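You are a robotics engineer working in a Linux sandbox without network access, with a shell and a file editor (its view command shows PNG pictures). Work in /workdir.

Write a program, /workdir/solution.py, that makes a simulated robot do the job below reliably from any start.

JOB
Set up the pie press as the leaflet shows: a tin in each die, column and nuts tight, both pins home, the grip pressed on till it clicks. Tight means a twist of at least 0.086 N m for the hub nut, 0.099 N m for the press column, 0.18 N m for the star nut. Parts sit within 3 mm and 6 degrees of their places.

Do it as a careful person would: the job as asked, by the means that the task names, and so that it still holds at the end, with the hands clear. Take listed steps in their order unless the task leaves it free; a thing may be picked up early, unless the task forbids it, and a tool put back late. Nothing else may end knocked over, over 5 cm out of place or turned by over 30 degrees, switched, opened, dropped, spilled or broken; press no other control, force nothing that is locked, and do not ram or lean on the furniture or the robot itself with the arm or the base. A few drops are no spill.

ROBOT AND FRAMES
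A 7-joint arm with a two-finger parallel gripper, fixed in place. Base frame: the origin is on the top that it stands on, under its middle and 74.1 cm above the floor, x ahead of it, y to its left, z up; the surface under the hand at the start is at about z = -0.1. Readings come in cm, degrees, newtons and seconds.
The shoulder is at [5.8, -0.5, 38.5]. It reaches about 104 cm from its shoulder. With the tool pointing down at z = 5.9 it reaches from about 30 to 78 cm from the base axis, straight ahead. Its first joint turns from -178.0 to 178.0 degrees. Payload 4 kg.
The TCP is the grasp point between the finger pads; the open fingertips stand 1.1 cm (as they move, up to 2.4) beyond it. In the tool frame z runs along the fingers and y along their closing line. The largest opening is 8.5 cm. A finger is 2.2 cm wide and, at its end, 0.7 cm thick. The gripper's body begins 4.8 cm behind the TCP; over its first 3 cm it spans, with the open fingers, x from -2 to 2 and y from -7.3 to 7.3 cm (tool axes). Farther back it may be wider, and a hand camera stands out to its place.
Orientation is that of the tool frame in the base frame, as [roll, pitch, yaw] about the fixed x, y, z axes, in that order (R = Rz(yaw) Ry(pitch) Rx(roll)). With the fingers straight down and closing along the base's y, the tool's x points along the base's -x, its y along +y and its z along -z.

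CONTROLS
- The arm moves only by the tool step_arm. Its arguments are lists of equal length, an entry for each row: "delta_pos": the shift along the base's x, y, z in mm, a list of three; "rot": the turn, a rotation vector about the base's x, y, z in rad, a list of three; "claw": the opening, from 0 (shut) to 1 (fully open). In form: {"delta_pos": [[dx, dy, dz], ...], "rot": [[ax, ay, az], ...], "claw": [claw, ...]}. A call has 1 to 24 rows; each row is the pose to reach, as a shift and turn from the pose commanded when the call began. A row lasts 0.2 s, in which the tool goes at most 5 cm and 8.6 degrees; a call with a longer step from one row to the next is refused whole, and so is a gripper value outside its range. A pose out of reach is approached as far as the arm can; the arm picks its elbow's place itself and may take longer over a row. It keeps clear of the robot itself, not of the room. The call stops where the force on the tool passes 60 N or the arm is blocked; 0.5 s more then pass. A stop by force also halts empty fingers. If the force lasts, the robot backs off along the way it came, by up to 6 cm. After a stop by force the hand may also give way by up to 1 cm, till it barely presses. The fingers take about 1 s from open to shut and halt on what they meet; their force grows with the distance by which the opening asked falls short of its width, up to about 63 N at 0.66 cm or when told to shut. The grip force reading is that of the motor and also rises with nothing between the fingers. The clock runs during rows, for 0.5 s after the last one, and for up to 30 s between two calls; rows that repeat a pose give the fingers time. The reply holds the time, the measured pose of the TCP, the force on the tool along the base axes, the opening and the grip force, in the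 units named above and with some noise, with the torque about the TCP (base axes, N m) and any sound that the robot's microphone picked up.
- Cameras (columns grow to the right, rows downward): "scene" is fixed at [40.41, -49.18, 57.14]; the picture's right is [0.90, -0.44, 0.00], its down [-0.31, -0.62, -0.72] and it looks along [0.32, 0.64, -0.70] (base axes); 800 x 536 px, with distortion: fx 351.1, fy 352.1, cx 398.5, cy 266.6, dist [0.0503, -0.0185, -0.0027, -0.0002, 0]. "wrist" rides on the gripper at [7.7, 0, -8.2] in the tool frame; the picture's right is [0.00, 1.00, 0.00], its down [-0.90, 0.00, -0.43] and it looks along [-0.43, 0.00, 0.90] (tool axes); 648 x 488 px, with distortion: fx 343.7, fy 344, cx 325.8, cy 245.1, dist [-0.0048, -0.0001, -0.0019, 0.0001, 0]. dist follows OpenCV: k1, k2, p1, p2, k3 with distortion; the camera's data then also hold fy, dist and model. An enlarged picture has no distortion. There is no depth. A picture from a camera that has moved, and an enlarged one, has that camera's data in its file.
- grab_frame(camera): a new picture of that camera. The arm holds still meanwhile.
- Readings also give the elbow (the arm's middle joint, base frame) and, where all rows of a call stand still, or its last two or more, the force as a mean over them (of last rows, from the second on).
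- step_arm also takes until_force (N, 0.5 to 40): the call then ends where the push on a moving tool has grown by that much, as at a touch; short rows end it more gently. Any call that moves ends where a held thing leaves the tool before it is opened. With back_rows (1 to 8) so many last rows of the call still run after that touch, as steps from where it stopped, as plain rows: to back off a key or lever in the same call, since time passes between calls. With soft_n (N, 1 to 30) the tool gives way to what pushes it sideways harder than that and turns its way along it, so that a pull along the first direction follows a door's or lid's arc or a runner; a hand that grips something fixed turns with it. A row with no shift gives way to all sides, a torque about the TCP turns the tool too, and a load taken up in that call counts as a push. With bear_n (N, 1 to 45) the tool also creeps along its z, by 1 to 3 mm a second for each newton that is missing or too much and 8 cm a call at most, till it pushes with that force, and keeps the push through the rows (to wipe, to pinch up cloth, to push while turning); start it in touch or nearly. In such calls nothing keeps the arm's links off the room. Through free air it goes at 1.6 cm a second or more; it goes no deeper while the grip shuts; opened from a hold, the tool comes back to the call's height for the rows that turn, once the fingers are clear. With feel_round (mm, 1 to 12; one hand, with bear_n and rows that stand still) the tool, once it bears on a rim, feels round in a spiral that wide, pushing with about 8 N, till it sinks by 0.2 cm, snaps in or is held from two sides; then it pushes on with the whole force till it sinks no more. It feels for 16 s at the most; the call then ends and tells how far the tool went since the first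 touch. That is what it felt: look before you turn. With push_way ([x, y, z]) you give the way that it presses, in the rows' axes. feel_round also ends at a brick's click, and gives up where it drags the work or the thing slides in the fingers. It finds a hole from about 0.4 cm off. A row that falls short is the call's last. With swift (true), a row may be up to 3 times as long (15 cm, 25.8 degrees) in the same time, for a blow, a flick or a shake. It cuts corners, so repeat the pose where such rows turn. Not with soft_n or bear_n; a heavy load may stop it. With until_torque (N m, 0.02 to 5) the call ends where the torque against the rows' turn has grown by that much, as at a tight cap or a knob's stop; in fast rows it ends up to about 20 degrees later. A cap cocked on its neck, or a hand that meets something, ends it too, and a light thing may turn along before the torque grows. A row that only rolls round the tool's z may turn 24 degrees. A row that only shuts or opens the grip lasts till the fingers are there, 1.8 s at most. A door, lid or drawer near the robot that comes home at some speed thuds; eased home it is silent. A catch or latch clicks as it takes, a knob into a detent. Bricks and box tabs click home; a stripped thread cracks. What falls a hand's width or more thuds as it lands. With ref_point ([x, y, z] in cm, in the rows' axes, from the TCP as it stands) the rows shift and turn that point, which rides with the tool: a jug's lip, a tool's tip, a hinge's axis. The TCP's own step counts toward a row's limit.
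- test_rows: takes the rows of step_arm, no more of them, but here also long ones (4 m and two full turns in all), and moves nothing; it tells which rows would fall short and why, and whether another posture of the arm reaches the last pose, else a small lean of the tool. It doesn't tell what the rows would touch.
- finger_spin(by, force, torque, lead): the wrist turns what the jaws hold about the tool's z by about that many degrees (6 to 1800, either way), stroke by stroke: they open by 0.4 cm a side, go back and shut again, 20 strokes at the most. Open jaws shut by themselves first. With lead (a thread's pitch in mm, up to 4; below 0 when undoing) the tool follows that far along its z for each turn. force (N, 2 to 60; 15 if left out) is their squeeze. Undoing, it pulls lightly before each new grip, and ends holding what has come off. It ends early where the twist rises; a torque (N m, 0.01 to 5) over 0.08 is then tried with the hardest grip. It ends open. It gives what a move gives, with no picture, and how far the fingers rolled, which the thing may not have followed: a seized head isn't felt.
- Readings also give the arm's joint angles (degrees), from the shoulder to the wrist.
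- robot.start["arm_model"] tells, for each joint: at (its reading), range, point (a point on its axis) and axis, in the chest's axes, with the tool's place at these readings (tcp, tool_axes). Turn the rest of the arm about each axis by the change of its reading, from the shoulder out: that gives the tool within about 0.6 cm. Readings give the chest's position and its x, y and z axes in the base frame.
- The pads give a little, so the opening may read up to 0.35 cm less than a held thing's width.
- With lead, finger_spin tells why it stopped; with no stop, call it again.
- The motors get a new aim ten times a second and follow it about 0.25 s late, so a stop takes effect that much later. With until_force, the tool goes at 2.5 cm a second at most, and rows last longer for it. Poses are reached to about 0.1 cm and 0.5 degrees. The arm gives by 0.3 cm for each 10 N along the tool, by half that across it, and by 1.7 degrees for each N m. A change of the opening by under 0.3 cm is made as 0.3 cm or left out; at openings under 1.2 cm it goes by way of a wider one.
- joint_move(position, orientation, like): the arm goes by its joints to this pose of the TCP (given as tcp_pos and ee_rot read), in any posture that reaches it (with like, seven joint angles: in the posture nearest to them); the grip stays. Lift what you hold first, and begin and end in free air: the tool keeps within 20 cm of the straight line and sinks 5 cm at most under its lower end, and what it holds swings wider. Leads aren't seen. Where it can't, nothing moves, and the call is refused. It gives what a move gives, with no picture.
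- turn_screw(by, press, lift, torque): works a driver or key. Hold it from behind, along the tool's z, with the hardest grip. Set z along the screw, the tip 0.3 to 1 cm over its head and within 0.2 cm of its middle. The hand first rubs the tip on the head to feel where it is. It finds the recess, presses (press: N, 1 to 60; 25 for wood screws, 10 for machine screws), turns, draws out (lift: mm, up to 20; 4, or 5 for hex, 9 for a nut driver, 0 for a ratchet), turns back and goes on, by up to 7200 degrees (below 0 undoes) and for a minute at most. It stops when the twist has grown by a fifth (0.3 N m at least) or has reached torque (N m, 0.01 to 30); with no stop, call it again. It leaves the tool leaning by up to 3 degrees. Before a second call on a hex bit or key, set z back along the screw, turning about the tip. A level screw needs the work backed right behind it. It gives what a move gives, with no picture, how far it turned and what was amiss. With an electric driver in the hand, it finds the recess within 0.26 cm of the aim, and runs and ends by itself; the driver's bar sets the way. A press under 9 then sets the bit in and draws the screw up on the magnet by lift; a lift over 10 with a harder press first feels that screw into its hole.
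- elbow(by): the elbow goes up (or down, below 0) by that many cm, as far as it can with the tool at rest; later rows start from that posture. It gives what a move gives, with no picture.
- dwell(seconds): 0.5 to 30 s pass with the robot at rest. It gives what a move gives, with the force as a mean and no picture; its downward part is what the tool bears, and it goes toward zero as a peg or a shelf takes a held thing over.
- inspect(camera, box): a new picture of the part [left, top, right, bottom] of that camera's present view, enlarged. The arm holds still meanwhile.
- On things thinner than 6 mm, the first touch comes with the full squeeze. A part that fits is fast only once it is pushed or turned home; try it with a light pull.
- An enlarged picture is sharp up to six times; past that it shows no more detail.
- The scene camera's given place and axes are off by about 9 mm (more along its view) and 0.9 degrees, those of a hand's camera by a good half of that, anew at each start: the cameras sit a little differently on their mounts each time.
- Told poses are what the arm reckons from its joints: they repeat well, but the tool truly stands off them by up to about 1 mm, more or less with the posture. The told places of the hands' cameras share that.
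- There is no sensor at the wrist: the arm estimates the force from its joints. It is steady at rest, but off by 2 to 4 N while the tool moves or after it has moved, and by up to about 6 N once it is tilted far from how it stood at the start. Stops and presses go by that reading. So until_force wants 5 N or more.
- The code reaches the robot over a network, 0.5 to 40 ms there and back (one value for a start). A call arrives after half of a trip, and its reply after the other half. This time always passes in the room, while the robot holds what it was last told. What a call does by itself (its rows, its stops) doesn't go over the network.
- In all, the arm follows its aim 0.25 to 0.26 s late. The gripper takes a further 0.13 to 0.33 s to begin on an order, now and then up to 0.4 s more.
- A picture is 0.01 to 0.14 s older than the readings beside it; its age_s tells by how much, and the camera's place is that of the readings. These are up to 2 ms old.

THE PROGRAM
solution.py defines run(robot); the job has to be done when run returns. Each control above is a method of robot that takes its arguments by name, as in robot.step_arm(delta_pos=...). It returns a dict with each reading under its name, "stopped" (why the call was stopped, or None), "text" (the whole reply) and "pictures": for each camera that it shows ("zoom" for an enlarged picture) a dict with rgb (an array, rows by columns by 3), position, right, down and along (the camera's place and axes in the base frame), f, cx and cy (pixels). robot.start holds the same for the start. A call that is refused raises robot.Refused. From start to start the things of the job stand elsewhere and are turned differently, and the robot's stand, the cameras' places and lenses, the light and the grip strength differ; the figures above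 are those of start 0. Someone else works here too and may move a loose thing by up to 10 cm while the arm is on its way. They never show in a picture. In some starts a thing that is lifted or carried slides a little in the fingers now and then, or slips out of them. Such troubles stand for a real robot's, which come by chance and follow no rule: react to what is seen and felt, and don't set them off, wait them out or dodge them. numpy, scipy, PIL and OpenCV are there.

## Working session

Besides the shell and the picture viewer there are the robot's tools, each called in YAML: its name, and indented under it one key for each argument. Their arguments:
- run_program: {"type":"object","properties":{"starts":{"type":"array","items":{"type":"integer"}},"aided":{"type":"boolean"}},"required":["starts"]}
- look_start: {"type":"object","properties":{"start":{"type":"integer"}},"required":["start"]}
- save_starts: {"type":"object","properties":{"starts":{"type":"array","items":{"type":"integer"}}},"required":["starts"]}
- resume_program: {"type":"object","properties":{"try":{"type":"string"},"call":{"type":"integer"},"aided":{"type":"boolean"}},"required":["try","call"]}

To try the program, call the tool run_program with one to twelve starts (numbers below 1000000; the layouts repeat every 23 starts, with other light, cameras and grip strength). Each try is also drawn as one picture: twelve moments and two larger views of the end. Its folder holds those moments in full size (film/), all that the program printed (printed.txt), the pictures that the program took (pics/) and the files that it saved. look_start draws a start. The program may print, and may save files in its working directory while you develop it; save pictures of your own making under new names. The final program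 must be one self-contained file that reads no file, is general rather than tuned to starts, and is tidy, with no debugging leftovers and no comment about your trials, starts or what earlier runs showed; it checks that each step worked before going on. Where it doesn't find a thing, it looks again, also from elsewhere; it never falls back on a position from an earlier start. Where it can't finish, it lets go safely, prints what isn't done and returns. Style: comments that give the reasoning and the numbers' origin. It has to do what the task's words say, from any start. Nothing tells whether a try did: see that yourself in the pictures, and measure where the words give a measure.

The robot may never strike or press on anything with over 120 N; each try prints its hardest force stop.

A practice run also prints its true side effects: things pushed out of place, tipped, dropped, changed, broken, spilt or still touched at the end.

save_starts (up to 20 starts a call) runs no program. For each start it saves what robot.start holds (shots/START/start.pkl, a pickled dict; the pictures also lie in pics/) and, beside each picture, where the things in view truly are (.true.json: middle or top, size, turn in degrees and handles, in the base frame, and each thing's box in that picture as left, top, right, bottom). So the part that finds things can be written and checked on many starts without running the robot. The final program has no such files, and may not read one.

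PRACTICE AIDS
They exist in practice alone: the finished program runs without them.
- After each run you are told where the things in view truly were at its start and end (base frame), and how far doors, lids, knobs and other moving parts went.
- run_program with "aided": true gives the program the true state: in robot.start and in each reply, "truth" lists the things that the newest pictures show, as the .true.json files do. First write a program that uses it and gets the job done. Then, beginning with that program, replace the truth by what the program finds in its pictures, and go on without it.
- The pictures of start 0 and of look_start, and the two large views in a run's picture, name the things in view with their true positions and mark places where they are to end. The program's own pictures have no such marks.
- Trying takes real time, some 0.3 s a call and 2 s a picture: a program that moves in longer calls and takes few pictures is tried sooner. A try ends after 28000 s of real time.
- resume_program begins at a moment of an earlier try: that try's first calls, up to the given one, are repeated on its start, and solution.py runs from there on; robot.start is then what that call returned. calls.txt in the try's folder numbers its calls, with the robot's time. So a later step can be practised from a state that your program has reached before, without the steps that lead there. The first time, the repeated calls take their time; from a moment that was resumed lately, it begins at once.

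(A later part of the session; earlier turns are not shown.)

```bash
cd /workdir && cat src/10_base.py src/20_solids.py src/30_kit.py
```

```text
from collections import Counter, namedtuple
from contextlib import suppress
from functools import cache, cached_property, partial

import cv2
import numpy as np
from scipy.optimize import least_squares
from scipy.spatial.transform import Rotation


# ---------------------------------------------------------------------------
# Poses. Lengths are in cm and angles in degrees; a pose is a 4 x 4 matrix.
# ---------------------------------------------------------------------------

X, Y, Z = np.eye(3)


def vec(*values):
    return np.array(values, float)


def norm(v):
    return float(np.linalg.norm(v))


def unit(v):
    return np.asarray(v, float) / max(norm(v), 1e-12)


def shift(*offset):
    """A pure shift, given as three numbers or as one vector."""
    pose = np.eye(4)
    pose[:3, 3] = offset if len(offset) == 3 else offset[0]
    return pose


def turn(rotvec):
    """A pure turn, given as its axis times its angle."""
    pose = np.eye(4)
    pose[:3, :3] = cv2.Rodrigues(np.radians(np.asarray(rotvec, float)))[0]
    return pose


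def turn_about(point, rotvec):
    return shift(point) @ turn(rotvec) @ shift(-np.asarray(point, float))


def inv(pose):
    out = np.eye(4)
    out[:3, :3] = pose[:3, :3].T
    out[:3, 3] = -pose[:3, :3].T @ pose[:3, 3]
    return out


def apply(pose, points):
    return np.asarray(points, float) @ pose[:3, :3].T + pose[:3, 3]


def place(pose):
    return pose[:3, 3].copy()


def turn_between(start, goal):
    """The turn (axis times angle, outer axes) that takes one pose's attitude to another's."""
    return Rotation.from_matrix(goal[:3, :3] @ start[:3, :3].T).as_rotvec(degrees=True)


def swing(start, goal):
    """The least turn that takes one direction to another."""
    axis = np.cross(start, goal)
    return unit(axis) * np.degrees(np.arctan2(norm(axis), np.dot(start, goal)))


def heading(v):
    return float(np.degrees(np.arctan2(v[1], v[0])))


def wrap(angle, period=360.0):
    return (angle + period / 2) % period - period / 2


def level(pose):
    """The pose with its z turned upright."""
    return shift(place(pose)) @ turn(heading(pose[:3, 0]) * Z)


# ---------------------------------------------------------------------------
# Solids. Each gives the points of its edges as seen from an eye, with their
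# tangents, and tells which points it hides from that eye.
# ---------------------------------------------------------------------------

SKIN = 0.012    # a sight line has to cut this deep into a solid to count as hidden


def line_points(a, b, gap):
    count = max(2, int(norm(b - a) / gap + 0.37))
    share = (np.arange(count)[:, None] + 0.5) / count
    return a + share * (b - a), np.tile(unit(b - a), (count, 1))


def circle_points(radius, z, gap):
    count = max(16, int(2 * np.pi * radius / gap))
    angle = np.arange(count) * 2 * np.pi / count
    c, s = np.cos(angle), np.sin(angle)
    return np.c_[radius * c, radius * s, np.full(count, z)], np.c_[-s, c, np.zeros(count)]


class Lathe:
    """A turned solid. The profile lists (radius, height) anticlockwise: out along the bottom, up
    the outside, in along the top. Its corners listed in `soft` show no edge."""

    def __init__(self, profile, pose=np.eye(4), soft=()):
        self.profile, self.pose, self.soft = np.array(profile, float), pose, soft

    def edges(self, eye, gap):
        found = [circle_points(r, z, gap) for i, (r, z) in enumerate(self.profile)
                 if r > 0 and i not in self.soft]
        away, bearing = np.hypot(eye[0], eye[1]), np.arctan2(eye[1], eye[0])
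        for (r0, z0), (r1, z1) in zip(self.profile, self.profile[1:]):
            if z1 - z0 < 0.25:
                continue
            # A cone's outline lies where its tangent plane passes through the eye.
            at_eye = r0 + (r1 - r0) * (eye[2] - z0) / (z1 - z0)
            if abs(at_eye) < away:
                for side in (-1, 1):
                    angle = bearing + side * np.arccos(at_eye / away)
                    out = vec(np.cos(angle), np.sin(angle), 0)
                    found.append(line_points(r0 * out + z0 * Z, r1 * out + z1 * Z, gap))
        return found

    def surface(self, gap):
        rings = [self.profile]
        for a, b in zip(self.profile, self.profile[1:]):
            if norm(b - a) > 1.5 * gap:
                rings.append(line_points(a, b, gap)[0])
        return np.vstack([circle_points(r, z, gap)[0] for r, z in np.vstack(rings)])

    def hides(self, points, eye):
        ray = eye - points
        length = np.linalg.norm(ray, axis=1)
        ray /= length[:, None]
        (px, py, pz), (dx, dy, dz) = points.T, ray.T
        hidden = np.zeros(len(points), bool)
        for (r0, z0), (r1, z1) in zip(self.profile, np.roll(self.profile, -1, 0)):
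            if abs(z1 - z0) < 1e-3:
                t = (z0 - pz) / np.where(abs(dz) < 1e-9, 1e-9, dz)
                r = np.hypot(px + t * dx, py + t * dy)
                hidden |= (t > 4 * SKIN) & (t < length) & (r > min(r0, r1)) & (r < max(r0, r1) - SKIN)
            elif max(r0, r1) > 0:
                slope = (r1 - r0) / (z1 - z0)
                r = r0 - SKIN * np.sign(z1 - z0) + slope * (pz - z0)
                a = dx ** 2 + dy ** 2 - (slope * dz) ** 2 + 1e-12
                b = px * dx + py * dy - r * slope * dz
                root = b ** 2 - a * (px ** 2 + py ** 2 - r ** 2)
                for side in (-1, 1):
                    t = (side * np.sqrt(np.maximum(root, 0)) - b) / a
                    z = pz + t * dz
                    hidden |= (root > 0) & (t > 4 * SKIN) & (t < length) & (z > min(z0, z1)) & (z < max(z0, z1))
        return hidden


class Block:
    """A box between two corners; one that is not `sharp` only hides things."""

    def __init__(self, low, high, pose=np.eye(4), sharp=True):
        self.low, self.high = np.minimum(low, high).astype(float), np.maximum(low, high).astype(float)
        self.pose, self.sharp = pose, sharp

    def edges(self, eye, gap):
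        found = []
        for axis in range(3) if self.sharp else ():
            for corner in ((0, 0, 0), (0, 0, 1), (0, 1, 0), (0, 1, 1)):
                a = np.where(np.roll(corner, axis), self.high, self.low)
                b = a.copy()
                b[axis] = self.high[axis]
                found.append(line_points(a, b, gap))
        return found

    def surface(self, gap):
        axes = [np.linspace(a, b, int((b - a) / gap) + 2) for a, b in zip(self.low, self.high)]
        points = np.stack(np.meshgrid(*axes), -1).reshape(-1, 3)
        return points[((points == self.low) | (points == self.high)).any(1)]

    def hides(self, points, eye):
        ray = eye - points + 1e-9
        a, b = (self.low + SKIN - points) / ray, (self.high - SKIN - points) / ray
        enter, leave = np.minimum(a, b).max(1), np.maximum(a, b).min(1)
        return (enter < leave) & (leave > 0) & (leave < 1)


class Loop:
    """A closed line on a surface, such as a hole's mouth: a circle, or a wavy one with `lobes`."""

    def __init__(self, radius, pose, lobes=0, wave=0.0):
        self.radius, self.pose, self.lobes, self.wave = radius, pose, lobes, wave

    def edges(self, eye, gap):
        points = circle_points(self.radius, 0.0, gap)[0]
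        angle = np.arctan2(points[:, 1], points[:, 0])
        points *= 1 + self.wave / self.radius * np.cos(self.lobes * angle)[:, None]
        tangents = np.roll(points, -1, 0) - np.roll(points, 1, 0)
        return [(points, tangents / np.linalg.norm(tangents, axis=1)[:, None])]

    def surface(self, gap):
        return self.edges(None, gap)[0][0]

    def hides(self, points, eye):
        return np.zeros(len(points), bool)


def all_edges(shape, eye, gap):
    """Edge points and tangents of a shape (a list of solids), hidden or not, in its own frame."""
    points, tangents = [], []
    for solid in shape:
        for p, t in solid.edges(apply(inv(solid.pose), eye), gap):
            points.append(apply(solid.pose, p))
            tangents.append(t @ solid.pose[:3, :3].T)
    return np.vstack(points), np.vstack(tangents)


def surface_of(shape, gap=0.5):
    return np.vstack([apply(solid.pose, solid.surface(gap)) for solid in shape])


def hidden_by(bodies, points, eye):
    """Which of the points any of the bodies, pairs of shape and pose, hides from the eye."""
    hidden = np.zeros(len(points), bool)
    for shape, pose in bodies:
        for solid in shape:
            back = inv(pose @ solid.pose)
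            left = np.flatnonzero(~hidden)
            hidden[left] = solid.hides(apply(back, points[left]), apply(back, eye))
    return hidden


# ---------------------------------------------------------------------------
# The kit. Sizes were measured by fitting these solids to enlarged pictures
# taken from several sides. The press frame has its origin at the spindle's
# foot on the base plate, y toward the column's stud and z up. Each part's own
# z is its axis and points up when the part stands as in the leaflet.
# ---------------------------------------------------------------------------

BOARD = -1.75           # top of the wooden board that the parts lie on
BOARD_LOW, BOARD_HIGH = vec(-43.0, -17.5, BOARD - 1.5), vec(43.0, 16.0, BOARD)
SIDE_WALL = 72.0        # the table stands in a corner, whose side wall is a little beyond this x
COLUMN_Y = 11.8         # stud for the column
DIE_RING = 5.4          # radius on which the turntable carries the dies
BUSH = vec(4.95, -4.95, 0)      # hole in the plate for the index pin
PIVOT = vec(0, -3.22, 5.19)     # cross hole of the head, in the head's frame
Z_TO_X, Z_TO_FRONT = turn(90 * Y), turn(90 * X)

PLATE = [Block((-9.5, -9.5, -1.5), (9.5, 14.5, 0)), Loop(0.8, shift(BUSH)), Loop(0.365, shift(BUSH))]
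SPINDLE = [Lathe([(0, 0), (0.6, 0), (0.6, 3.72), (0.45, 3.87), (0.39, 3.87), (0.39, 4.96), (0.3, 5.06),
                  (0, 5.06)], soft=(2, 4))]
STUD = [Lathe([(0, 0), (0.49, 0), (0.49, 1.31), (0.4, 1.42), (0, 1.42)], shift(0, COLUMN_Y, 0))]

# The leaflet is an A3 card that leans back by 30 degrees. Its origin is the middle of its foot.
LEAFLET = [Block((-21, 0, -0.3), (21, 29.7, 0), turn(60 * X))]
PRINT = [Block((left, low, 0), (right, high, 0), turn(60 * X)) for left, low, right, high in (
    (-20.2, 0.8, 20.2, 9.6), (-20.2, 18.4, 20.2, 27.2), (-12.1, 0.8, -4.05, 27.2), (4.05, 9.6, 12.1, 27.2),
    (11.5, 1.1, 17.0, 8.1))]

COLUMN = [Lathe([(0, 0), (1.69, 0), (1.69, 0.79), (1.095, 0.79), (1.095, 13.1), (0.89, 13.31), (0.39, 13.31),
                 (0.39, 14.47), (0.3, 14.57), (0, 14.57)], soft=(4,))]
SLEEVE = [Lathe([(1.135, 0), (1.6, 0), (1.6, 6.16), (1.25, 6.2), (1.135, 6.08)])]
WASHER = [Lathe([(0.635, 0.05), (2.0, 0.05), (2.0, 0.25), (1.95, 0.3), (0.69, 0.3), (0.635, 0.25)], soft=(0, 3, 5))]
TURNTABLE = ([Lathe([(0.62, 0), (8.5, 0), (8.5, 1.0), (1.48, 1.0), (1.48, 3.5), (0.62, 3.5)])]
             + [Loop(2.335, turn(90 * k * Z) @ shift(DIE_RING, 0, 1.0)) for k in range(4)]
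             + [Loop(0.33, turn(90 * k * Z) @ shift(BUSH + Z)) for k in range(4)])
HUB_NUT = [Lathe([(0.43, 0), (0.92, 0), (0.92, 0.63), (1.47, 0.63), (1.47, 1.72), (1.375, 1.8), (0.43, 1.8)])]
INDEX_PIN = [Lathe([(0, 0), (0.15, 0), (0.3, 0.2), (0.3, 2.4), (0.8, 2.4), (0.8, 4.05), (0.65, 4.2), (0, 4.2)],
                   soft=(2, 5))]
DIE = [Lathe([(0, 0), (2.18, 0), (2.3, 0.12), (2.3, 0.8), (2.87, 0.8), (2.87, 2.69), (2.37, 2.69),
              (1.83, 1.18), (0, 1.18)])]
TIN = [Lathe([(0, 0), (1.73, 0), (2.44, 2.08), (2.7, 2.08), (2.7, 2.16), (2.395, 2.16), (1.67, 0.08),
              (0, 0.08)], soft=(2, 3))]
PUNCH = [Lathe([(0, 0), (1.45, 0), (2.155, 2.56), (0.6, 2.56), (0.6, 9.48), (0.48, 9.6), (0, 9.6)], soft=(4,))]
HEAD = ([Lathe([(1.13, 0), (1.79, 0), (1.79, 6.37), (1.28, 6.37), (1.13, 6.22)]),
         Lathe([(0.64, 0), (1.395, 0), (1.395, 2.33), (0.84, 2.33), (0.64, 2.16)], shift(0, -6.4, 0)),
         Block((-1.09, -1.42, 0), (1.09, -5.55, 2.33)), Block((-1.09, -1.42, 2.33), (1.09, -4.3, 4.42)),
         Block((-1.09, -1.42, 4.42), (1.09, -2.42, 6.05))]
        + [Block((side * 0.575, -2.42, 4.42), (side * 1.09, -4.3, 6.05)) for side in (-1, 1)]
        + [Loop(0.32, shift(PIVOT + side * 1.09 * X) @ Z_TO_X) for side in (-1, 1)])
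STAR_NUT = [Lathe([(0.43, 0), (0.9, 0), (0.9, 0.24), (1.45, 0.48), (1.45, 0.72), (1.45, 0.96), (1.45, 1.2),
                   (1.45, 1.44), (1.45, 1.66), (1.36, 1.78), (0.43, 1.78)], soft=range(2, 10)),
            Loop(1.536, shift(1.78 * Z), 6, 0.173), Loop(1.625, shift(1.68 * Z), 6, 0.173),
            Loop(1.625, shift(0.61 * Z), 6, 0.173)]
# The lever's origin is its cross hole; it points along -y, as it does in the press.
LEVER = ([Block((-0.465, 0.7, -0.7), (0.465, -5.2, 0.7)),
          Lathe([(0, 5.2), (0.395, 5.2), (0.395, 7.48), (0.28, 7.6), (0, 7.6)], Z_TO_FRONT, soft=(2,))]
         + [Loop(0.335, shift(side * 0.48 * X) @ Z_TO_X) for side in (-1, 1)])
# The pivot pin's origin is its tip, the grip's is its mouth.
PIVOT_PIN = [Lathe([(0, 0), (0.145, 0), (0.3, 0.2), (0.3, 3.2), (0.8, 3.2), (0.8, 4.85), (0.645, 5.0), (0, 5.0)],
                   soft=(2, 5))]
GRIP = [Lathe([(0.41, 0), (1.05, 0), (1.05, 2.59), (1.285, 8.16), (0.895, 8.9), (0, 8.9), (0, 2.59),
               (0.41, 2.59)], soft=(3, 7))]


# ---------------------------------------------------------------------------
# The hand, as boxes in the tool frame.
# ---------------------------------------------------------------------------

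FULL_OPENING = 8.5


def fingertip(opening):
    """How far the fingertips stand beyond the TCP. They swing on 5.75 cm links, which gives
    the stated 1.1 cm when open and 2.4 cm when nearly shut."""
    return np.sqrt(5.75 ** 2 - (opening / 2 - 0.57) ** 2) - 3.3


def hand_shape(opening):
    half, tip = opening / 2, fingertip(opening)
    boxes = [((-2.0, -7.3, -10.0), (2.0, 7.3, -4.8)),       # body with the finger links
             ((-3.8, -2.7, -15.0), (3.8, 2.7, -8.5)),       # round housing, as two boxes
             ((-2.7, -3.8, -15.0), (2.7, 3.8, -8.5)),
             ((-4.6, -3.3, -35.0), (4.6, 3.3, -14.0)),      # wrist, likewise
             ((-3.3, -4.6, -35.0), (3.3, 4.6, -14.0)),
             ((-5.3, -1.6, -11.5), (-3.0, 1.6, -7.9)),      # block opposite the camera
             ((3.0, -2.4, -14.0), (10.6, 2.4, -7.2)),       # hand camera on its bracket
             ((3.0, -4.6, -19.0), (8.5, 4.6, -13.0))]       # housing on the wrist
    for side in (-1, 1):
        boxes += [((-1.1, side * half, tip - 3.8), (1.1, side * (half + 0.75), tip)),
                  ((-1.1, side * half, tip - 3.8), (1.1, side * (half + 1.3), tip - 1.2)),
                  ((-1.95, side * (half + 0.15), -4.8), (1.95, side * (half + 1.4), tip - 3.8)),
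                  ((-1.4, side * (half + 1.4), -4.8), (1.4, side * (half + 3.15), tip - 3.8))]
    return [Block(low, high, sharp=False) for low, high in boxes]
```

```bash
cd /workdir && cat src/40_vision.py src/50_arm.py
```

```text
# ---------------------------------------------------------------------------
# Seeing. A part is found by laying the edges of its model over a picture.
# Edges, unlike colours, survive changes of light and the mirror finish of the
# metal parts.
# ---------------------------------------------------------------------------

DIRECTIONS = 12         # edge directions told apart in a coarse search
MODEL_ERROR = 0.012     # how far a modelled edge may lie from the real one


class View:
    """An enlarged, and hence undistorted, picture with the pose of its camera."""

    def __init__(self, picture, mount, hand):
        self.image = np.asarray(picture["rgb"], np.float32)
        self.f = picture["f"]
        self.centre = vec(picture["cx"], picture["cy"]) - 0.5
        self.size = vec(*self.image.shape[1::-1])
        self.told = camera_pose(picture)
        self.pose = self.told @ mount
        self.hand = hand
        self.smooth = cv2.GaussianBlur(self.image, (0, 0), 1.0)
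        # Most pixels lie on no edge, so the median step between neighbours is the grain.
        self.grain = max(0.5, float(np.median(np.linalg.norm(np.diff(self.smooth[::3], axis=1), axis=2))))
        self.maps = {}

    def pixels(self, in_camera):
        return self.centre + self.f * in_camera[..., :2] / np.maximum(in_camera[..., 2:], 0.1)

    def scale_at(self, point):
        """Pixels per cm at a point."""
        return self.f / max(apply(inv(self.pose), point)[2], 5.0)

    def outline(self, shape, pose, others, spacing, camera=None):
        """The shape's edge points that show in this picture, about `spacing` pixels apart: their
        places in the shape's frame, their normals in the picture and their weights."""
        camera = self.pose if camera is None else camera
        gap = spacing / self.scale_at(place(pose))
        points, tangents = all_edges(shape, apply(inv(pose), place(camera)), gap)
        seen = inv(camera) @ pose
        pixels = self.pixels(apply(seen, points))
        along = self.pixels(apply(seen, points + 0.1 * gap * tangents)) - pixels
        length = np.linalg.norm(along, axis=1) + 1e-9
        keep = np.flatnonzero(((pixels > 4) & (pixels < self.size - 5)).all(1))
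        keep = keep[~hidden_by([(shape, pose), self.hand] + others, apply(pose, points[keep]), place(camera))]
        normals = np.c_[along[keep, 1], -along[keep, 0]] / length[keep, None]
        weights = np.minimum(1.0, 10 * length[keep] / spacing)
        # Only a rod's short ends show where it lies along its length, so rare directions count more.
        balanced = weights / ((normals @ normals.T) ** 8 @ weights + 4) ** 0.7
        return points[keep], normals, balanced * weights.sum() / max(balanced.sum(), 1e-9)

    def edges_across(self, pixels, normals, reach):
        """Offsets and strengths (0 to 1) of the picture's edges along each normal."""
        steps = np.arange(-reach - 1.5, reach + 2)
        tangents = np.c_[-normals[:, 1], normals[:, 0]]
        colour = 0
        for aside in (-2.5, 0, 2.5):
            at = np.float32((pixels + aside * tangents)[:, None] + steps[:, None] * normals[:, None])
            colour = colour + cv2.remap(self.smooth, at[..., 0], at[..., 1], cv2.INTER_LINEAR,
                                        borderMode=cv2.BORDER_REPLICATE) / 3
        slope = np.linalg.norm(np.diff(colour, axis=1), axis=2)
        before, here, after = slope[:, :-2], slope[:, 1:-1], slope[:, 2:]
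        peak = (here > before) & (here >= after)
        offset = np.arange(-reach, reach + 1) + peak * 0.5 * (before - after) / np.minimum(
            before - 2 * here + after, -1e-6)
        clear = np.maximum(here - 1.4 * self.grain, 0) * peak
        return offset, clear / (clear + 2 * self.grain)

    def direction_maps(self, shrink):
        """For each direction, how clearly an edge with that normal runs at or next to each pixel
        of the picture made `shrink` times smaller."""
        if shrink not in self.maps:
            small = cv2.resize(self.image, None, fx=1 / shrink, fy=1 / shrink, interpolation=cv2.INTER_AREA)
            small = np.log(cv2.GaussianBlur(small, (0, 0), 0.6 if shrink > 1 else 1.0) + 25)
            gx, gy = (cv2.Scharr(small, cv2.CV_32F, i, 1 - i) / 32 for i in (1, 0))
            cos2, sin2 = (gx * gx - gy * gy).sum(2), (2 * gx * gy).sum(2)
            power = np.hypot(cos2, sin2) + 1e-9
            strength = power / (power + 0.06 ** 2)      # the wood's grain stays below 6 % a pixel
            maps = []
            for angle in np.arange(DIRECTIONS) * 2 * np.pi / DIRECTIONS:
                agree = np.maximum((cos2 * np.cos(angle) + sin2 * np.sin(angle)) / power, 0) ** 3
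                near = cv2.dilate(np.float32(strength * agree), np.ones((3, 3), np.uint8))
                maps.append(cv2.GaussianBlur(near, (0, 0), 0.7))
            self.maps[shrink] = np.array(maps)
        return self.maps[shrink]

    def scan(self, shape, pose, others, shifts, step):
        """How well the shape's edges match the picture at each of the shifts, `step` cm apart."""
        shrink = int(np.clip(round(step * self.scale_at(place(pose)) / 2.2), 1, 12))
        points, normals, weights = self.outline(shape, pose, others, 3.5 * shrink)
        if len(points) < 8:
            return np.zeros(len(shifts))
        maps = self.direction_maps(shrink)
        direction = np.rint(np.arctan2(normals[:, 1], normals[:, 0]) * DIRECTIONS / np.pi).astype(int) % DIRECTIONS
        seen = apply(inv(self.pose) @ pose, points) + (shifts @ self.pose[:3, :3])[:, None]
        col, row = np.moveaxis(np.floor((self.pixels(seen) + 0.5) / shrink).astype(int), -1, 0)
        inside = (col >= 0) & (col < maps.shape[2]) & (row >= 0) & (row < maps.shape[1])
        return (maps[direction, row * inside, col * inside] * inside) @ weights / (weights.sum() + 2)

    def match(self, shape, pose, others):
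        """The share of the shape's visible edges that the picture confirms, to about 0.3 mm."""
        points, normals, weights = self.outline(shape, pose, others, 6)
        if len(points) < 12:
            return 0.0
        slack = max(1.1, 0.022 * self.scale_at(place(pose)))
        offset, strength = self.edges_across(self.pixels(apply(inv(self.pose) @ pose, points)), normals,
                                             int(3 * slack) + 1)
        hit = (np.minimum(1, 1.5 * strength) * np.exp(-0.5 * (offset / slack) ** 2)).max(1)
        return float(hit @ weights / (weights.sum() + 3))

    def share_shown(self, points, others):
        """The share of the points that lie in the picture and behind none of the other bodies."""
        pixels = self.pixels(apply(inv(self.pose), points))
        inside = ((pixels > 0) & (pixels < self.size)).all(1)
        return float(np.mean(inside & ~hidden_by([self.hand] + others, points, place(self.pose))))

    def change_at(self, points, earlier):
        """How much the picture differs round each point from an earlier one of the same view, 0 to 1.
        A pixel has changed if its colour is off by well over the grain and 12 % of its brightness."""
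        before = earlier.smooth * self.smooth.mean((0, 1)) / earlier.smooth.mean((0, 1))
        usual = 5 * self.grain + 0.12 * np.linalg.norm(np.maximum(before, self.smooth), axis=2)
        change = np.clip(np.linalg.norm(self.smooth - before, axis=2) / usual - 1, 0, 1)
        change = cv2.GaussianBlur(change, (0, 0), 0.8 * self.scale_at(points.mean(0)))
        at = np.float32(self.pixels(apply(inv(self.pose), points)))
        return cv2.remap(change, at[None, :, 0], at[None, :, 1], cv2.INTER_LINEAR)[0]


def camera_pose(picture):
    pose = shift(picture["position"])
    axes = np.c_[picture["right"], picture["down"], picture["along"]]
    pose[:3, :3] = Rotation.from_matrix(axes).as_matrix()
    return pose


def fit_edges(terms, start, spread, windows):
    """Adjusts parameters till model edges lie on picture edges.

    A term is (view, shape, bodies that may hide it, function from the parameters to the poses
    of camera and shape). `spread` says how far each parameter is expected to lie from zero; with
    a spread of zero it is left alone. Each round accepts edges within one of the `windows` (cm).
    """
    values, spread = np.array(start, float), np.array(spread, float)
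    free = np.flatnonzero(spread)
    for window in windows:
        outlines = []
        for view, shape, others, poses in terms:
            camera, pose = poses(values)
            points, normals, weights = view.outline(shape, pose, others, 7, camera)
            if len(points) > 5:
                outlines.append((view, poses, points, normals, weights, view.scale_at(place(pose))))
        for _ in range(3):
            normal_matrix, pull = np.diag(spread[free] ** -2.0), -values[free] / spread[free] ** 2
            for view, poses, points, normals, weights, scale in outlines:
                trials = [values] + [values + 1e-4 * np.eye(len(values))[i] for i in free]
                pixels, *moved = [view.pixels(apply(inv(camera) @ pose, points))
                                  for camera, pose in map(poses, trials)]
                slopes = ((np.array(moved) - pixels) * normals).sum(2).T / 1e-4
                width = max(1.2, window * scale)
                offset, strength = view.edges_across(pixels, normals, int(2.5 * width) + 1)
                merit = strength * np.exp(-0.5 * (offset / width) ** 2)
                error = offset[np.arange(len(points)), merit.argmax(1)]
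                # Neighbouring points share their errors, so a shape counts as 40 measurements at most.
                weight = (merit.max(1) * weights * 40 / max(weights.sum(), 200)
                          / max(0.4, MODEL_ERROR * scale) ** 2)
                normal_matrix = normal_matrix + slopes.T @ (slopes * weight[:, None])
                pull = pull + slopes.T @ (weight * error)
            values[free] += np.linalg.solve(normal_matrix, pull)
    return values


def nudged(pose, frame, values):
    """The pose after a shift and a turn (six values) along and about the axes of a frame."""
    return frame @ shift(values[:3]) @ turn(values[3:6]) @ inv(frame) @ pose


def grid(reach, step):
    """Points `step` apart that fill a box with the half sizes `reach`."""
    axes = [np.arange(-int(r / step + 0.5), int(r / step + 0.5) + 1) * step for r in reach]
    return np.stack(np.meshgrid(*axes, indexing="ij"), -1).reshape(-1, len(reach))


def best_apart(scores, points, count, apart):
    """Indices of the best scores whose points lie at least `apart` from each other."""
    scores, chosen = np.array(scores, float), []
    while len(chosen) < count and scores.max() > 0:
        chosen.append(int(scores.argmax()))
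        scores[np.linalg.norm(points - points[chosen[-1]], axis=1) < apart] = 0
    return chosen


# How far a thing may be off the pose where it is looked for: a coarse search covers shifts up to
# `reach`, `step` apart, and the `turns`; `spread` is for the fine fit, as in fit_edges.
Leeway = namedtuple("Leeway", "spread reach step turns", defaults=[[(0, 0, 0)]])


def locate(view, shape, pose, others, frame, leeway):
    """Finds a shape near a pose, with the leeway given in the frame's axes: a coarse search, then
    fine fits from the pose itself and the three best places. Returns the best and its match."""
    spread, reach, step, turns = leeway
    shifts = grid(reach, step)
    starts = np.vstack([np.c_[shifts, np.tile(t, (len(shifts), 1))] for t in turns])
    scores = np.concatenate([view.scan(shape, nudged(pose, frame, np.r_[0, 0, 0, t]), others,
                                       shifts @ frame[:3, :3].T, step) for t in turns])
    term = (view, shape, others, lambda values: (view.pose, nudged(pose, frame, values)))
    best = pose, 0.0
    for start in [np.zeros(6), *starts[best_apart(scores, starts * np.repeat([1, 0.05], 3), 3, 1.7 * step)]]:
        found = nudged(pose, frame, fit_edges([term], start, spread, (0.6 * step, 0.3 * step, 0.02)))
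        quality = view.match(shape, found, others)
        if quality > best[1]:
            best = found, quality
    return best


def plate_candidates(view):
    """Rough poses of the press frame. The picture is laid flat onto the plate's height; the plate
    is the 19 x 24 cm patch that is less orange than the board on each of its sides."""
    cell, height = 0.5, 2.8     # table at about -0.5, board 1.5 and plate 1.8 high
    xs, ys = np.meshgrid(np.arange(10, 115, cell), np.arange(-80, 80, cell))
    seen = apply(inv(view.pose), np.dstack([xs, ys, np.full(xs.shape, height)]))
    at = np.float32(np.where(seen[..., 2:] > 5, view.pixels(seen), -9))
    flat = cv2.remap(view.smooth, at[..., 0], at[..., 1], cv2.INTER_LINEAR)
    orange = np.clip((2 * flat[..., 0] - flat[..., 1] - flat[..., 2]) / (flat.sum(2) + 60), -0.25, 0.3)
    offsets = grid((18, 18), cell)[:, ::-1]
    side = int(np.sqrt(len(offsets)))
    best = 0.0, None
    for yaw in range(0, 180, 4):
        x, y = (offsets @ turn(yaw * Z)[:2, :2]).T
        masks = [(abs(x) < 9.5) & (abs(y) < 12)]
        masks += [(abs(x - s * 11) < 1.5) & (abs(y) < 12) for s in (-1, 1)]
        masks += [(abs(y - s * 13) < 1.0) & (abs(x) < 9.5) for s in (-1, 1)]
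        inner, *around = [cv2.filter2D(orange, -1, np.float32(m / m.sum()).reshape(side, side)) for m in masks]
        contrast = (np.mean(around, 0) + np.min(around, 0)) / 2 - inner
        index = np.unravel_index(contrast.argmax(), contrast.shape)
        if contrast[index] > best[0]:
            best = contrast[index], shift(xs[index], ys[index], height) @ turn(yaw * Z)
    if best[0] < 0.12:
        return []
    return [best[1] @ turn(half * Z) @ shift(-2.5 * Y) for half in (0, 180)]


# ---------------------------------------------------------------------------
# The arm and its camera.
# ---------------------------------------------------------------------------

DOWN = np.diag([-1.0, 1.0, -1.0, 1.0])      # fingers down, camera on the side of the robot
SHOULDER = vec(6.0, 0.0, 38.5)
UPPER_ARM, FOREARM, HAND_LENGTH = 42.1, 31.4, 31.0      # from the joint places in the arm's model


class Trouble(Exception):
    """A step did not go as planned."""


def tool_pose(point, yaw, lean=0.0):
    """Fingers down with the camera looking toward the heading `yaw`, then leant toward it."""
    return shift(point) @ turn(yaw * Z) @ turn(-lean * Y) @ DOWN


REST = tool_pose((55, 5, 37), -90)      # high over the work, where each joint has room both ways
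SWIVEL = 18         # the elbow is kept this far to the left, away from the leaflet's stand


def bearing(point):
    return heading(point[:2] - SHOULDER[:2])


def lean_and_twist(pose):
    """Splits a tool attitude into a lean from the vertical and a twist about it. The twist is what
    joint 7 reads with the elbow up, so going evenly between two twists stays within its range."""
    lean = swing(-Z, pose[:3, 2])
    return lean, wrap(heading((turn(-lean) @ pose)[:3, 0]) - bearing(place(pose)))


def between(start, goal, pace, turn_pace):
    """Evenly spaced poses from one pose (left out) to another."""
    (lean0, twist0), (lean1, twist1) = lean_and_twist(start), lean_and_twist(goal)
    yaw0, yaw1 = twist0 + bearing(place(start)) + 180, twist1 + bearing(place(goal)) + 180
    way = place(goal) - place(start)
    count = int(max(norm(way) / pace, (norm(lean1 - lean0) + abs(yaw1 - yaw0)) / turn_pace)) + 1
    return [shift(place(start) + s * way) @ turn(lean0 + s * (lean1 - lean0))
            @ turn((yaw0 + s * (yaw1 - yaw0)) * Z) @ DOWN for s in np.arange(1, count + 1) / count]


def shoulder_to_wrist(pose):
    return place(pose) - HAND_LENGTH * pose[:3, 2] - SHOULDER


def triangle_angle(side, other_side, opposite):
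    return np.degrees(np.arccos((side ** 2 + other_side ** 2 - opposite ** 2) / (2 * side * other_side)))


def reach_margin(pose):
    """How comfortably the arm reaches a tool pose with its elbow up, roughly in cm to spare."""
    to_wrist = shoulder_to_wrist(pose)
    span = norm(to_wrist)
    # The elbow bends by 2 to 145 degrees, which puts the wrist 24.3 to 73.5 cm from the shoulder.
    # With the wrist over the base or far round to a side, the elbow would near the walls behind the robot.
    margin = min(span - 24.6, 73.4 - span, norm(to_wrist[:2]) - 19, (60 - abs(heading(to_wrist) - 20)) / 2)
    if margin < 0:
        return margin
    forearm = apply(turn(triangle_angle(span, FOREARM, UPPER_ARM) * unit(np.cross(Z, to_wrist))), to_wrist)
    bend, twist = norm(swing(forearm, pose[:3, 2])), abs(lean_and_twist(pose)[1])
    return min(margin, (110 - bend) / 4, (165 - twist) / 8)     # joints 6 and 7 end at 117 and 175


def postures(pose, swivel):
    """Joint angles for a tool pose with the elbow swung to the left by `swivel`, one set for each
    way that the wrist can bend. Shoulder and wrist each turn about z, y and z."""
    to_wrist = shoulder_to_wrist(pose)
    span, left = min(norm(to_wrist), UPPER_ARM + FOREARM - 0.1), unit(np.cross(Z, to_wrist))
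    rise, dip = triangle_angle(span, UPPER_ARM, FOREARM), triangle_angle(span, FOREARM, UPPER_ARM)
    upper_arm = turn(-swivel * unit(to_wrist)) @ turn(swing(Z, to_wrist) - rise * left) @ turn(heading(to_wrist) * Z)
    wrist = inv(upper_arm @ turn((rise + dip) * Y)) @ pose @ turn(180 * Z)
    (j1, j2, j3), (j5, j6, j7) = Rotation.from_matrix([upper_arm[:3, :3], wrist[:3, :3]]).as_euler("ZYZ", degrees=True)
    return wrap(vec([j1, j2, -j3, rise + dip, -j5, j6, -j7], [j1, j2, -j3, rise + dip, 180 - j5, -j6, 180 - j7]))


def shoulder_load(pose, mass):
    """The share of the shoulder's strength that it takes to lift `mass` kg at a far tool pose. The
    arm acts as 2 kg at the elbow, 2 at the wrist and 1 at the tool, and stalls at 333 kg cm."""
    return (2 * UPPER_ARM + 2 * norm(shoulder_to_wrist(pose)[:2])
            + (1 + mass) * norm((place(pose) - SHOULDER)[:2])) / 333


class Arm:
    """Moves the tool to absolute poses and keeps the latest readings. Rows count from the pose last
    commanded, which the robot does not tell; `aim` is this program's reckoning of it."""

    def __init__(self, robot):
        self.robot, self.sounds = robot, ""
        self.read(robot.start)
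        self.aim, self.samples = self.pose, 1
        self.claw = min(1.0, self.width / FULL_OPENING)

    def read(self, reply):
        self.reply = reply
        self.pose = shift(reply["tcp_pos"])
        self.pose[:3, :3] = Rotation.from_euler("xyz", reply["ee_rot"], degrees=True).as_matrix()
        self.width = reply["width"]
        self.sounds += str(reply.get("heard") or "")

    def call(self, control, **arguments):
        """Runs a control that leaves the tool at a pose of its own choosing."""
        try:
            self.read(getattr(self.robot, control)(**arguments))
        except self.robot.Refused as refusal:
            raise Trouble(f"{control} was refused ({refusal})") from refusal
        self.aim, self.samples = self.pose, 1
        return self.reply

    def follow(self, poses, rows_at_once=lambda: 24, **options):
        """Goes through the poses, a row each. Returns why it stopped, or None."""
        while poses:
            count = rows_at_once()
            rows, poses = poses[:count], poses[count:]
            self.read(self.robot.step_arm(
                delta_pos=[(10 * (place(row) - place(self.aim))).tolist() for row in rows],
                rot=[np.radians(turn_between(self.aim, row)).tolist() for row in rows],
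                claw=[self.claw] * len(rows), **options))
            self.aim = rows[-1]
            # After a stop, or short of a pose out of reach, the robot goes on from where it stands.
            if self.reply["stopped"] or "out of reach" in self.reply["text"]:
                self.aim, self.samples = self.pose, 0
                return self.reply["stopped"] or "out of reach"
        return None

    def move(self, *goals, pace=4.0, **options):
        """Goes through the goals in straight lines, `pace` cm a row."""
        poses, start = [], self.aim
        for goal in goals:
            poses += between(start, goal, pace, min(7.0, 2 * pace))
            start = goal
        return self.follow(poses, **options)

    def slide(self, offset, **options):
        return self.move(shift(offset) @ self.aim, **options)

    def glide(self, *goals, **options):
        """A move that comes to rest in free air, which takes three more rows. There the tool lands
        within 1 mm of the commanded pose, so the mean of such landings corrects the reckoning."""
        stopped = self.move(*goals, *[goals[-1]] * 3, **options)
        miss, twist = place(self.pose) - place(self.aim), turn_between(self.aim, self.pose)
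        self.samples = min(self.samples + 1, 6) if norm(miss) < 0.16 and norm(twist) < 0.7 else 1
        self.aim = shift(miss / self.samples) @ turn_about(place(self.aim), twist / self.samples) @ self.aim
        return stopped

    def wipe(self, offset, force):
        """Slides while it bears down with a force, at whatever height that takes."""
        self.slide(offset, pace=0.15, bear_n=force, push_way=[0, 0, -1])
        self.aim, self.samples = self.pose, 0

    def wait(self):
        self.follow([self.aim] * 4)

    def open_to(self, opening):
        self.claw = float(np.clip(opening / FULL_OPENING, 0, 1))
        self.follow([self.aim])

    def take_posture(self, pose, joints):
        """Goes straight up to a pose's height, then by the joints to that pose, with angles near those
        given. The robot's search for a way does not succeed every time."""
        angles = Rotation.from_matrix(pose[:3, :3]).as_euler("xyz", degrees=True)
        for higher in range(6):
            self.slide(max(0, pose[2, 3] + higher - self.aim[2, 3]) * Z)
            with suppress(Trouble):
                self.call("joint_move", position=place(pose).tolist(), orientation=angles.tolist(), like=joints.tolist())
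                return
        raise Trouble("the arm finds no way to another posture")

    def rest(self):
        """Rows let elbow and wrist drift toward their stops; this brings them back."""
        self.take_posture(REST, postures(REST, SWIVEL)[0])

    def unwind_above(self, pose, swivel):
        """Goes to above a pose, clear of the press, in the posture that leaves joints 5 and 7 most room there."""
        way = abs(postures(pose, swivel)[:, 4::2]).max(1).argmin()
        above = shift(max(0, 30 - pose[2, 3]) * Z) @ pose
        self.take_posture(above, postures(above, swivel)[way])

    def is_wound_up(self):
        return abs(vec(*self.reply["joint angles"])[4::2]).max() > 167

    def swing_elbow_out(self):
        """With the elbow out to the side, the joint along the upper arm bears part of a far load."""
        pose = self.aim
        self.unwind_above(pose, 60)
        self.glide(pose)
        self.call("elbow", by=SHOULDER[2] - self.reply["elbow"][2])
        self.glide(pose)


class Eye:
    """The cameras. `mount` is how the hand camera truly sits against its told pose."""

    def __init__(self, robot, arm):
        self.robot, self.arm = robot, arm
        self.lenses = robot.start["pictures"]
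        self.on_tool = inv(arm.pose) @ camera_pose(self.lenses["wrist"])
        self.mount = np.eye(4)

    def picture(self, camera, box=None):
        rows, columns = self.lenses[camera]["rgb"].shape[:2]
        box = np.clip([0, 0, columns, rows] if box is None else box, 0, [columns, rows] * 2)
        picture = self.robot.inspect(camera=camera, box=[float(edge) for edge in box])["pictures"]["zoom"]
        return View(picture, self.mount if camera == "wrist" else np.eye(4),
                    (hand_shape(self.arm.width), self.arm.pose))

    def look_at(self, points, margin, camera="wrist"):
        """An enlarged picture that holds the points with `margin` cm around them."""
        lens = self.lenses[camera]
        pose = self.arm.pose @ self.on_tool @ self.mount if camera == "wrist" else camera_pose(lens)
        seen = apply(inv(pose), points)
        scale = lens["f"] / np.maximum(seen[:, 2:], 3.0)
        pixels = vec(lens["cx"], lens["cy"]) + seen[:, :2] * scale
        size = vec(*lens["rgb"].shape[1::-1])
        low = np.clip((pixels - margin * scale).min(0), 0, size)
        high = np.clip((pixels + margin * scale).max(0), 0, size)
        half = size / 2 * max(1 / 6, *((high - low) / size))       # sharp up to six times
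        middle = np.clip((low + high) / 2, half, size - half)
        return self.picture(camera, np.r_[middle - half, middle + half])

    def viewpoint(self, target, distance, yaw, lean):
        """The tool pose that has the target a little above the picture's middle, clear of the fingers."""
        attitude = tool_pose((0, 0, 0), yaw, lean)
        return shift(target - apply(attitude @ self.on_tool, distance * unit((0, -0.2, 1)))) @ attitude
```

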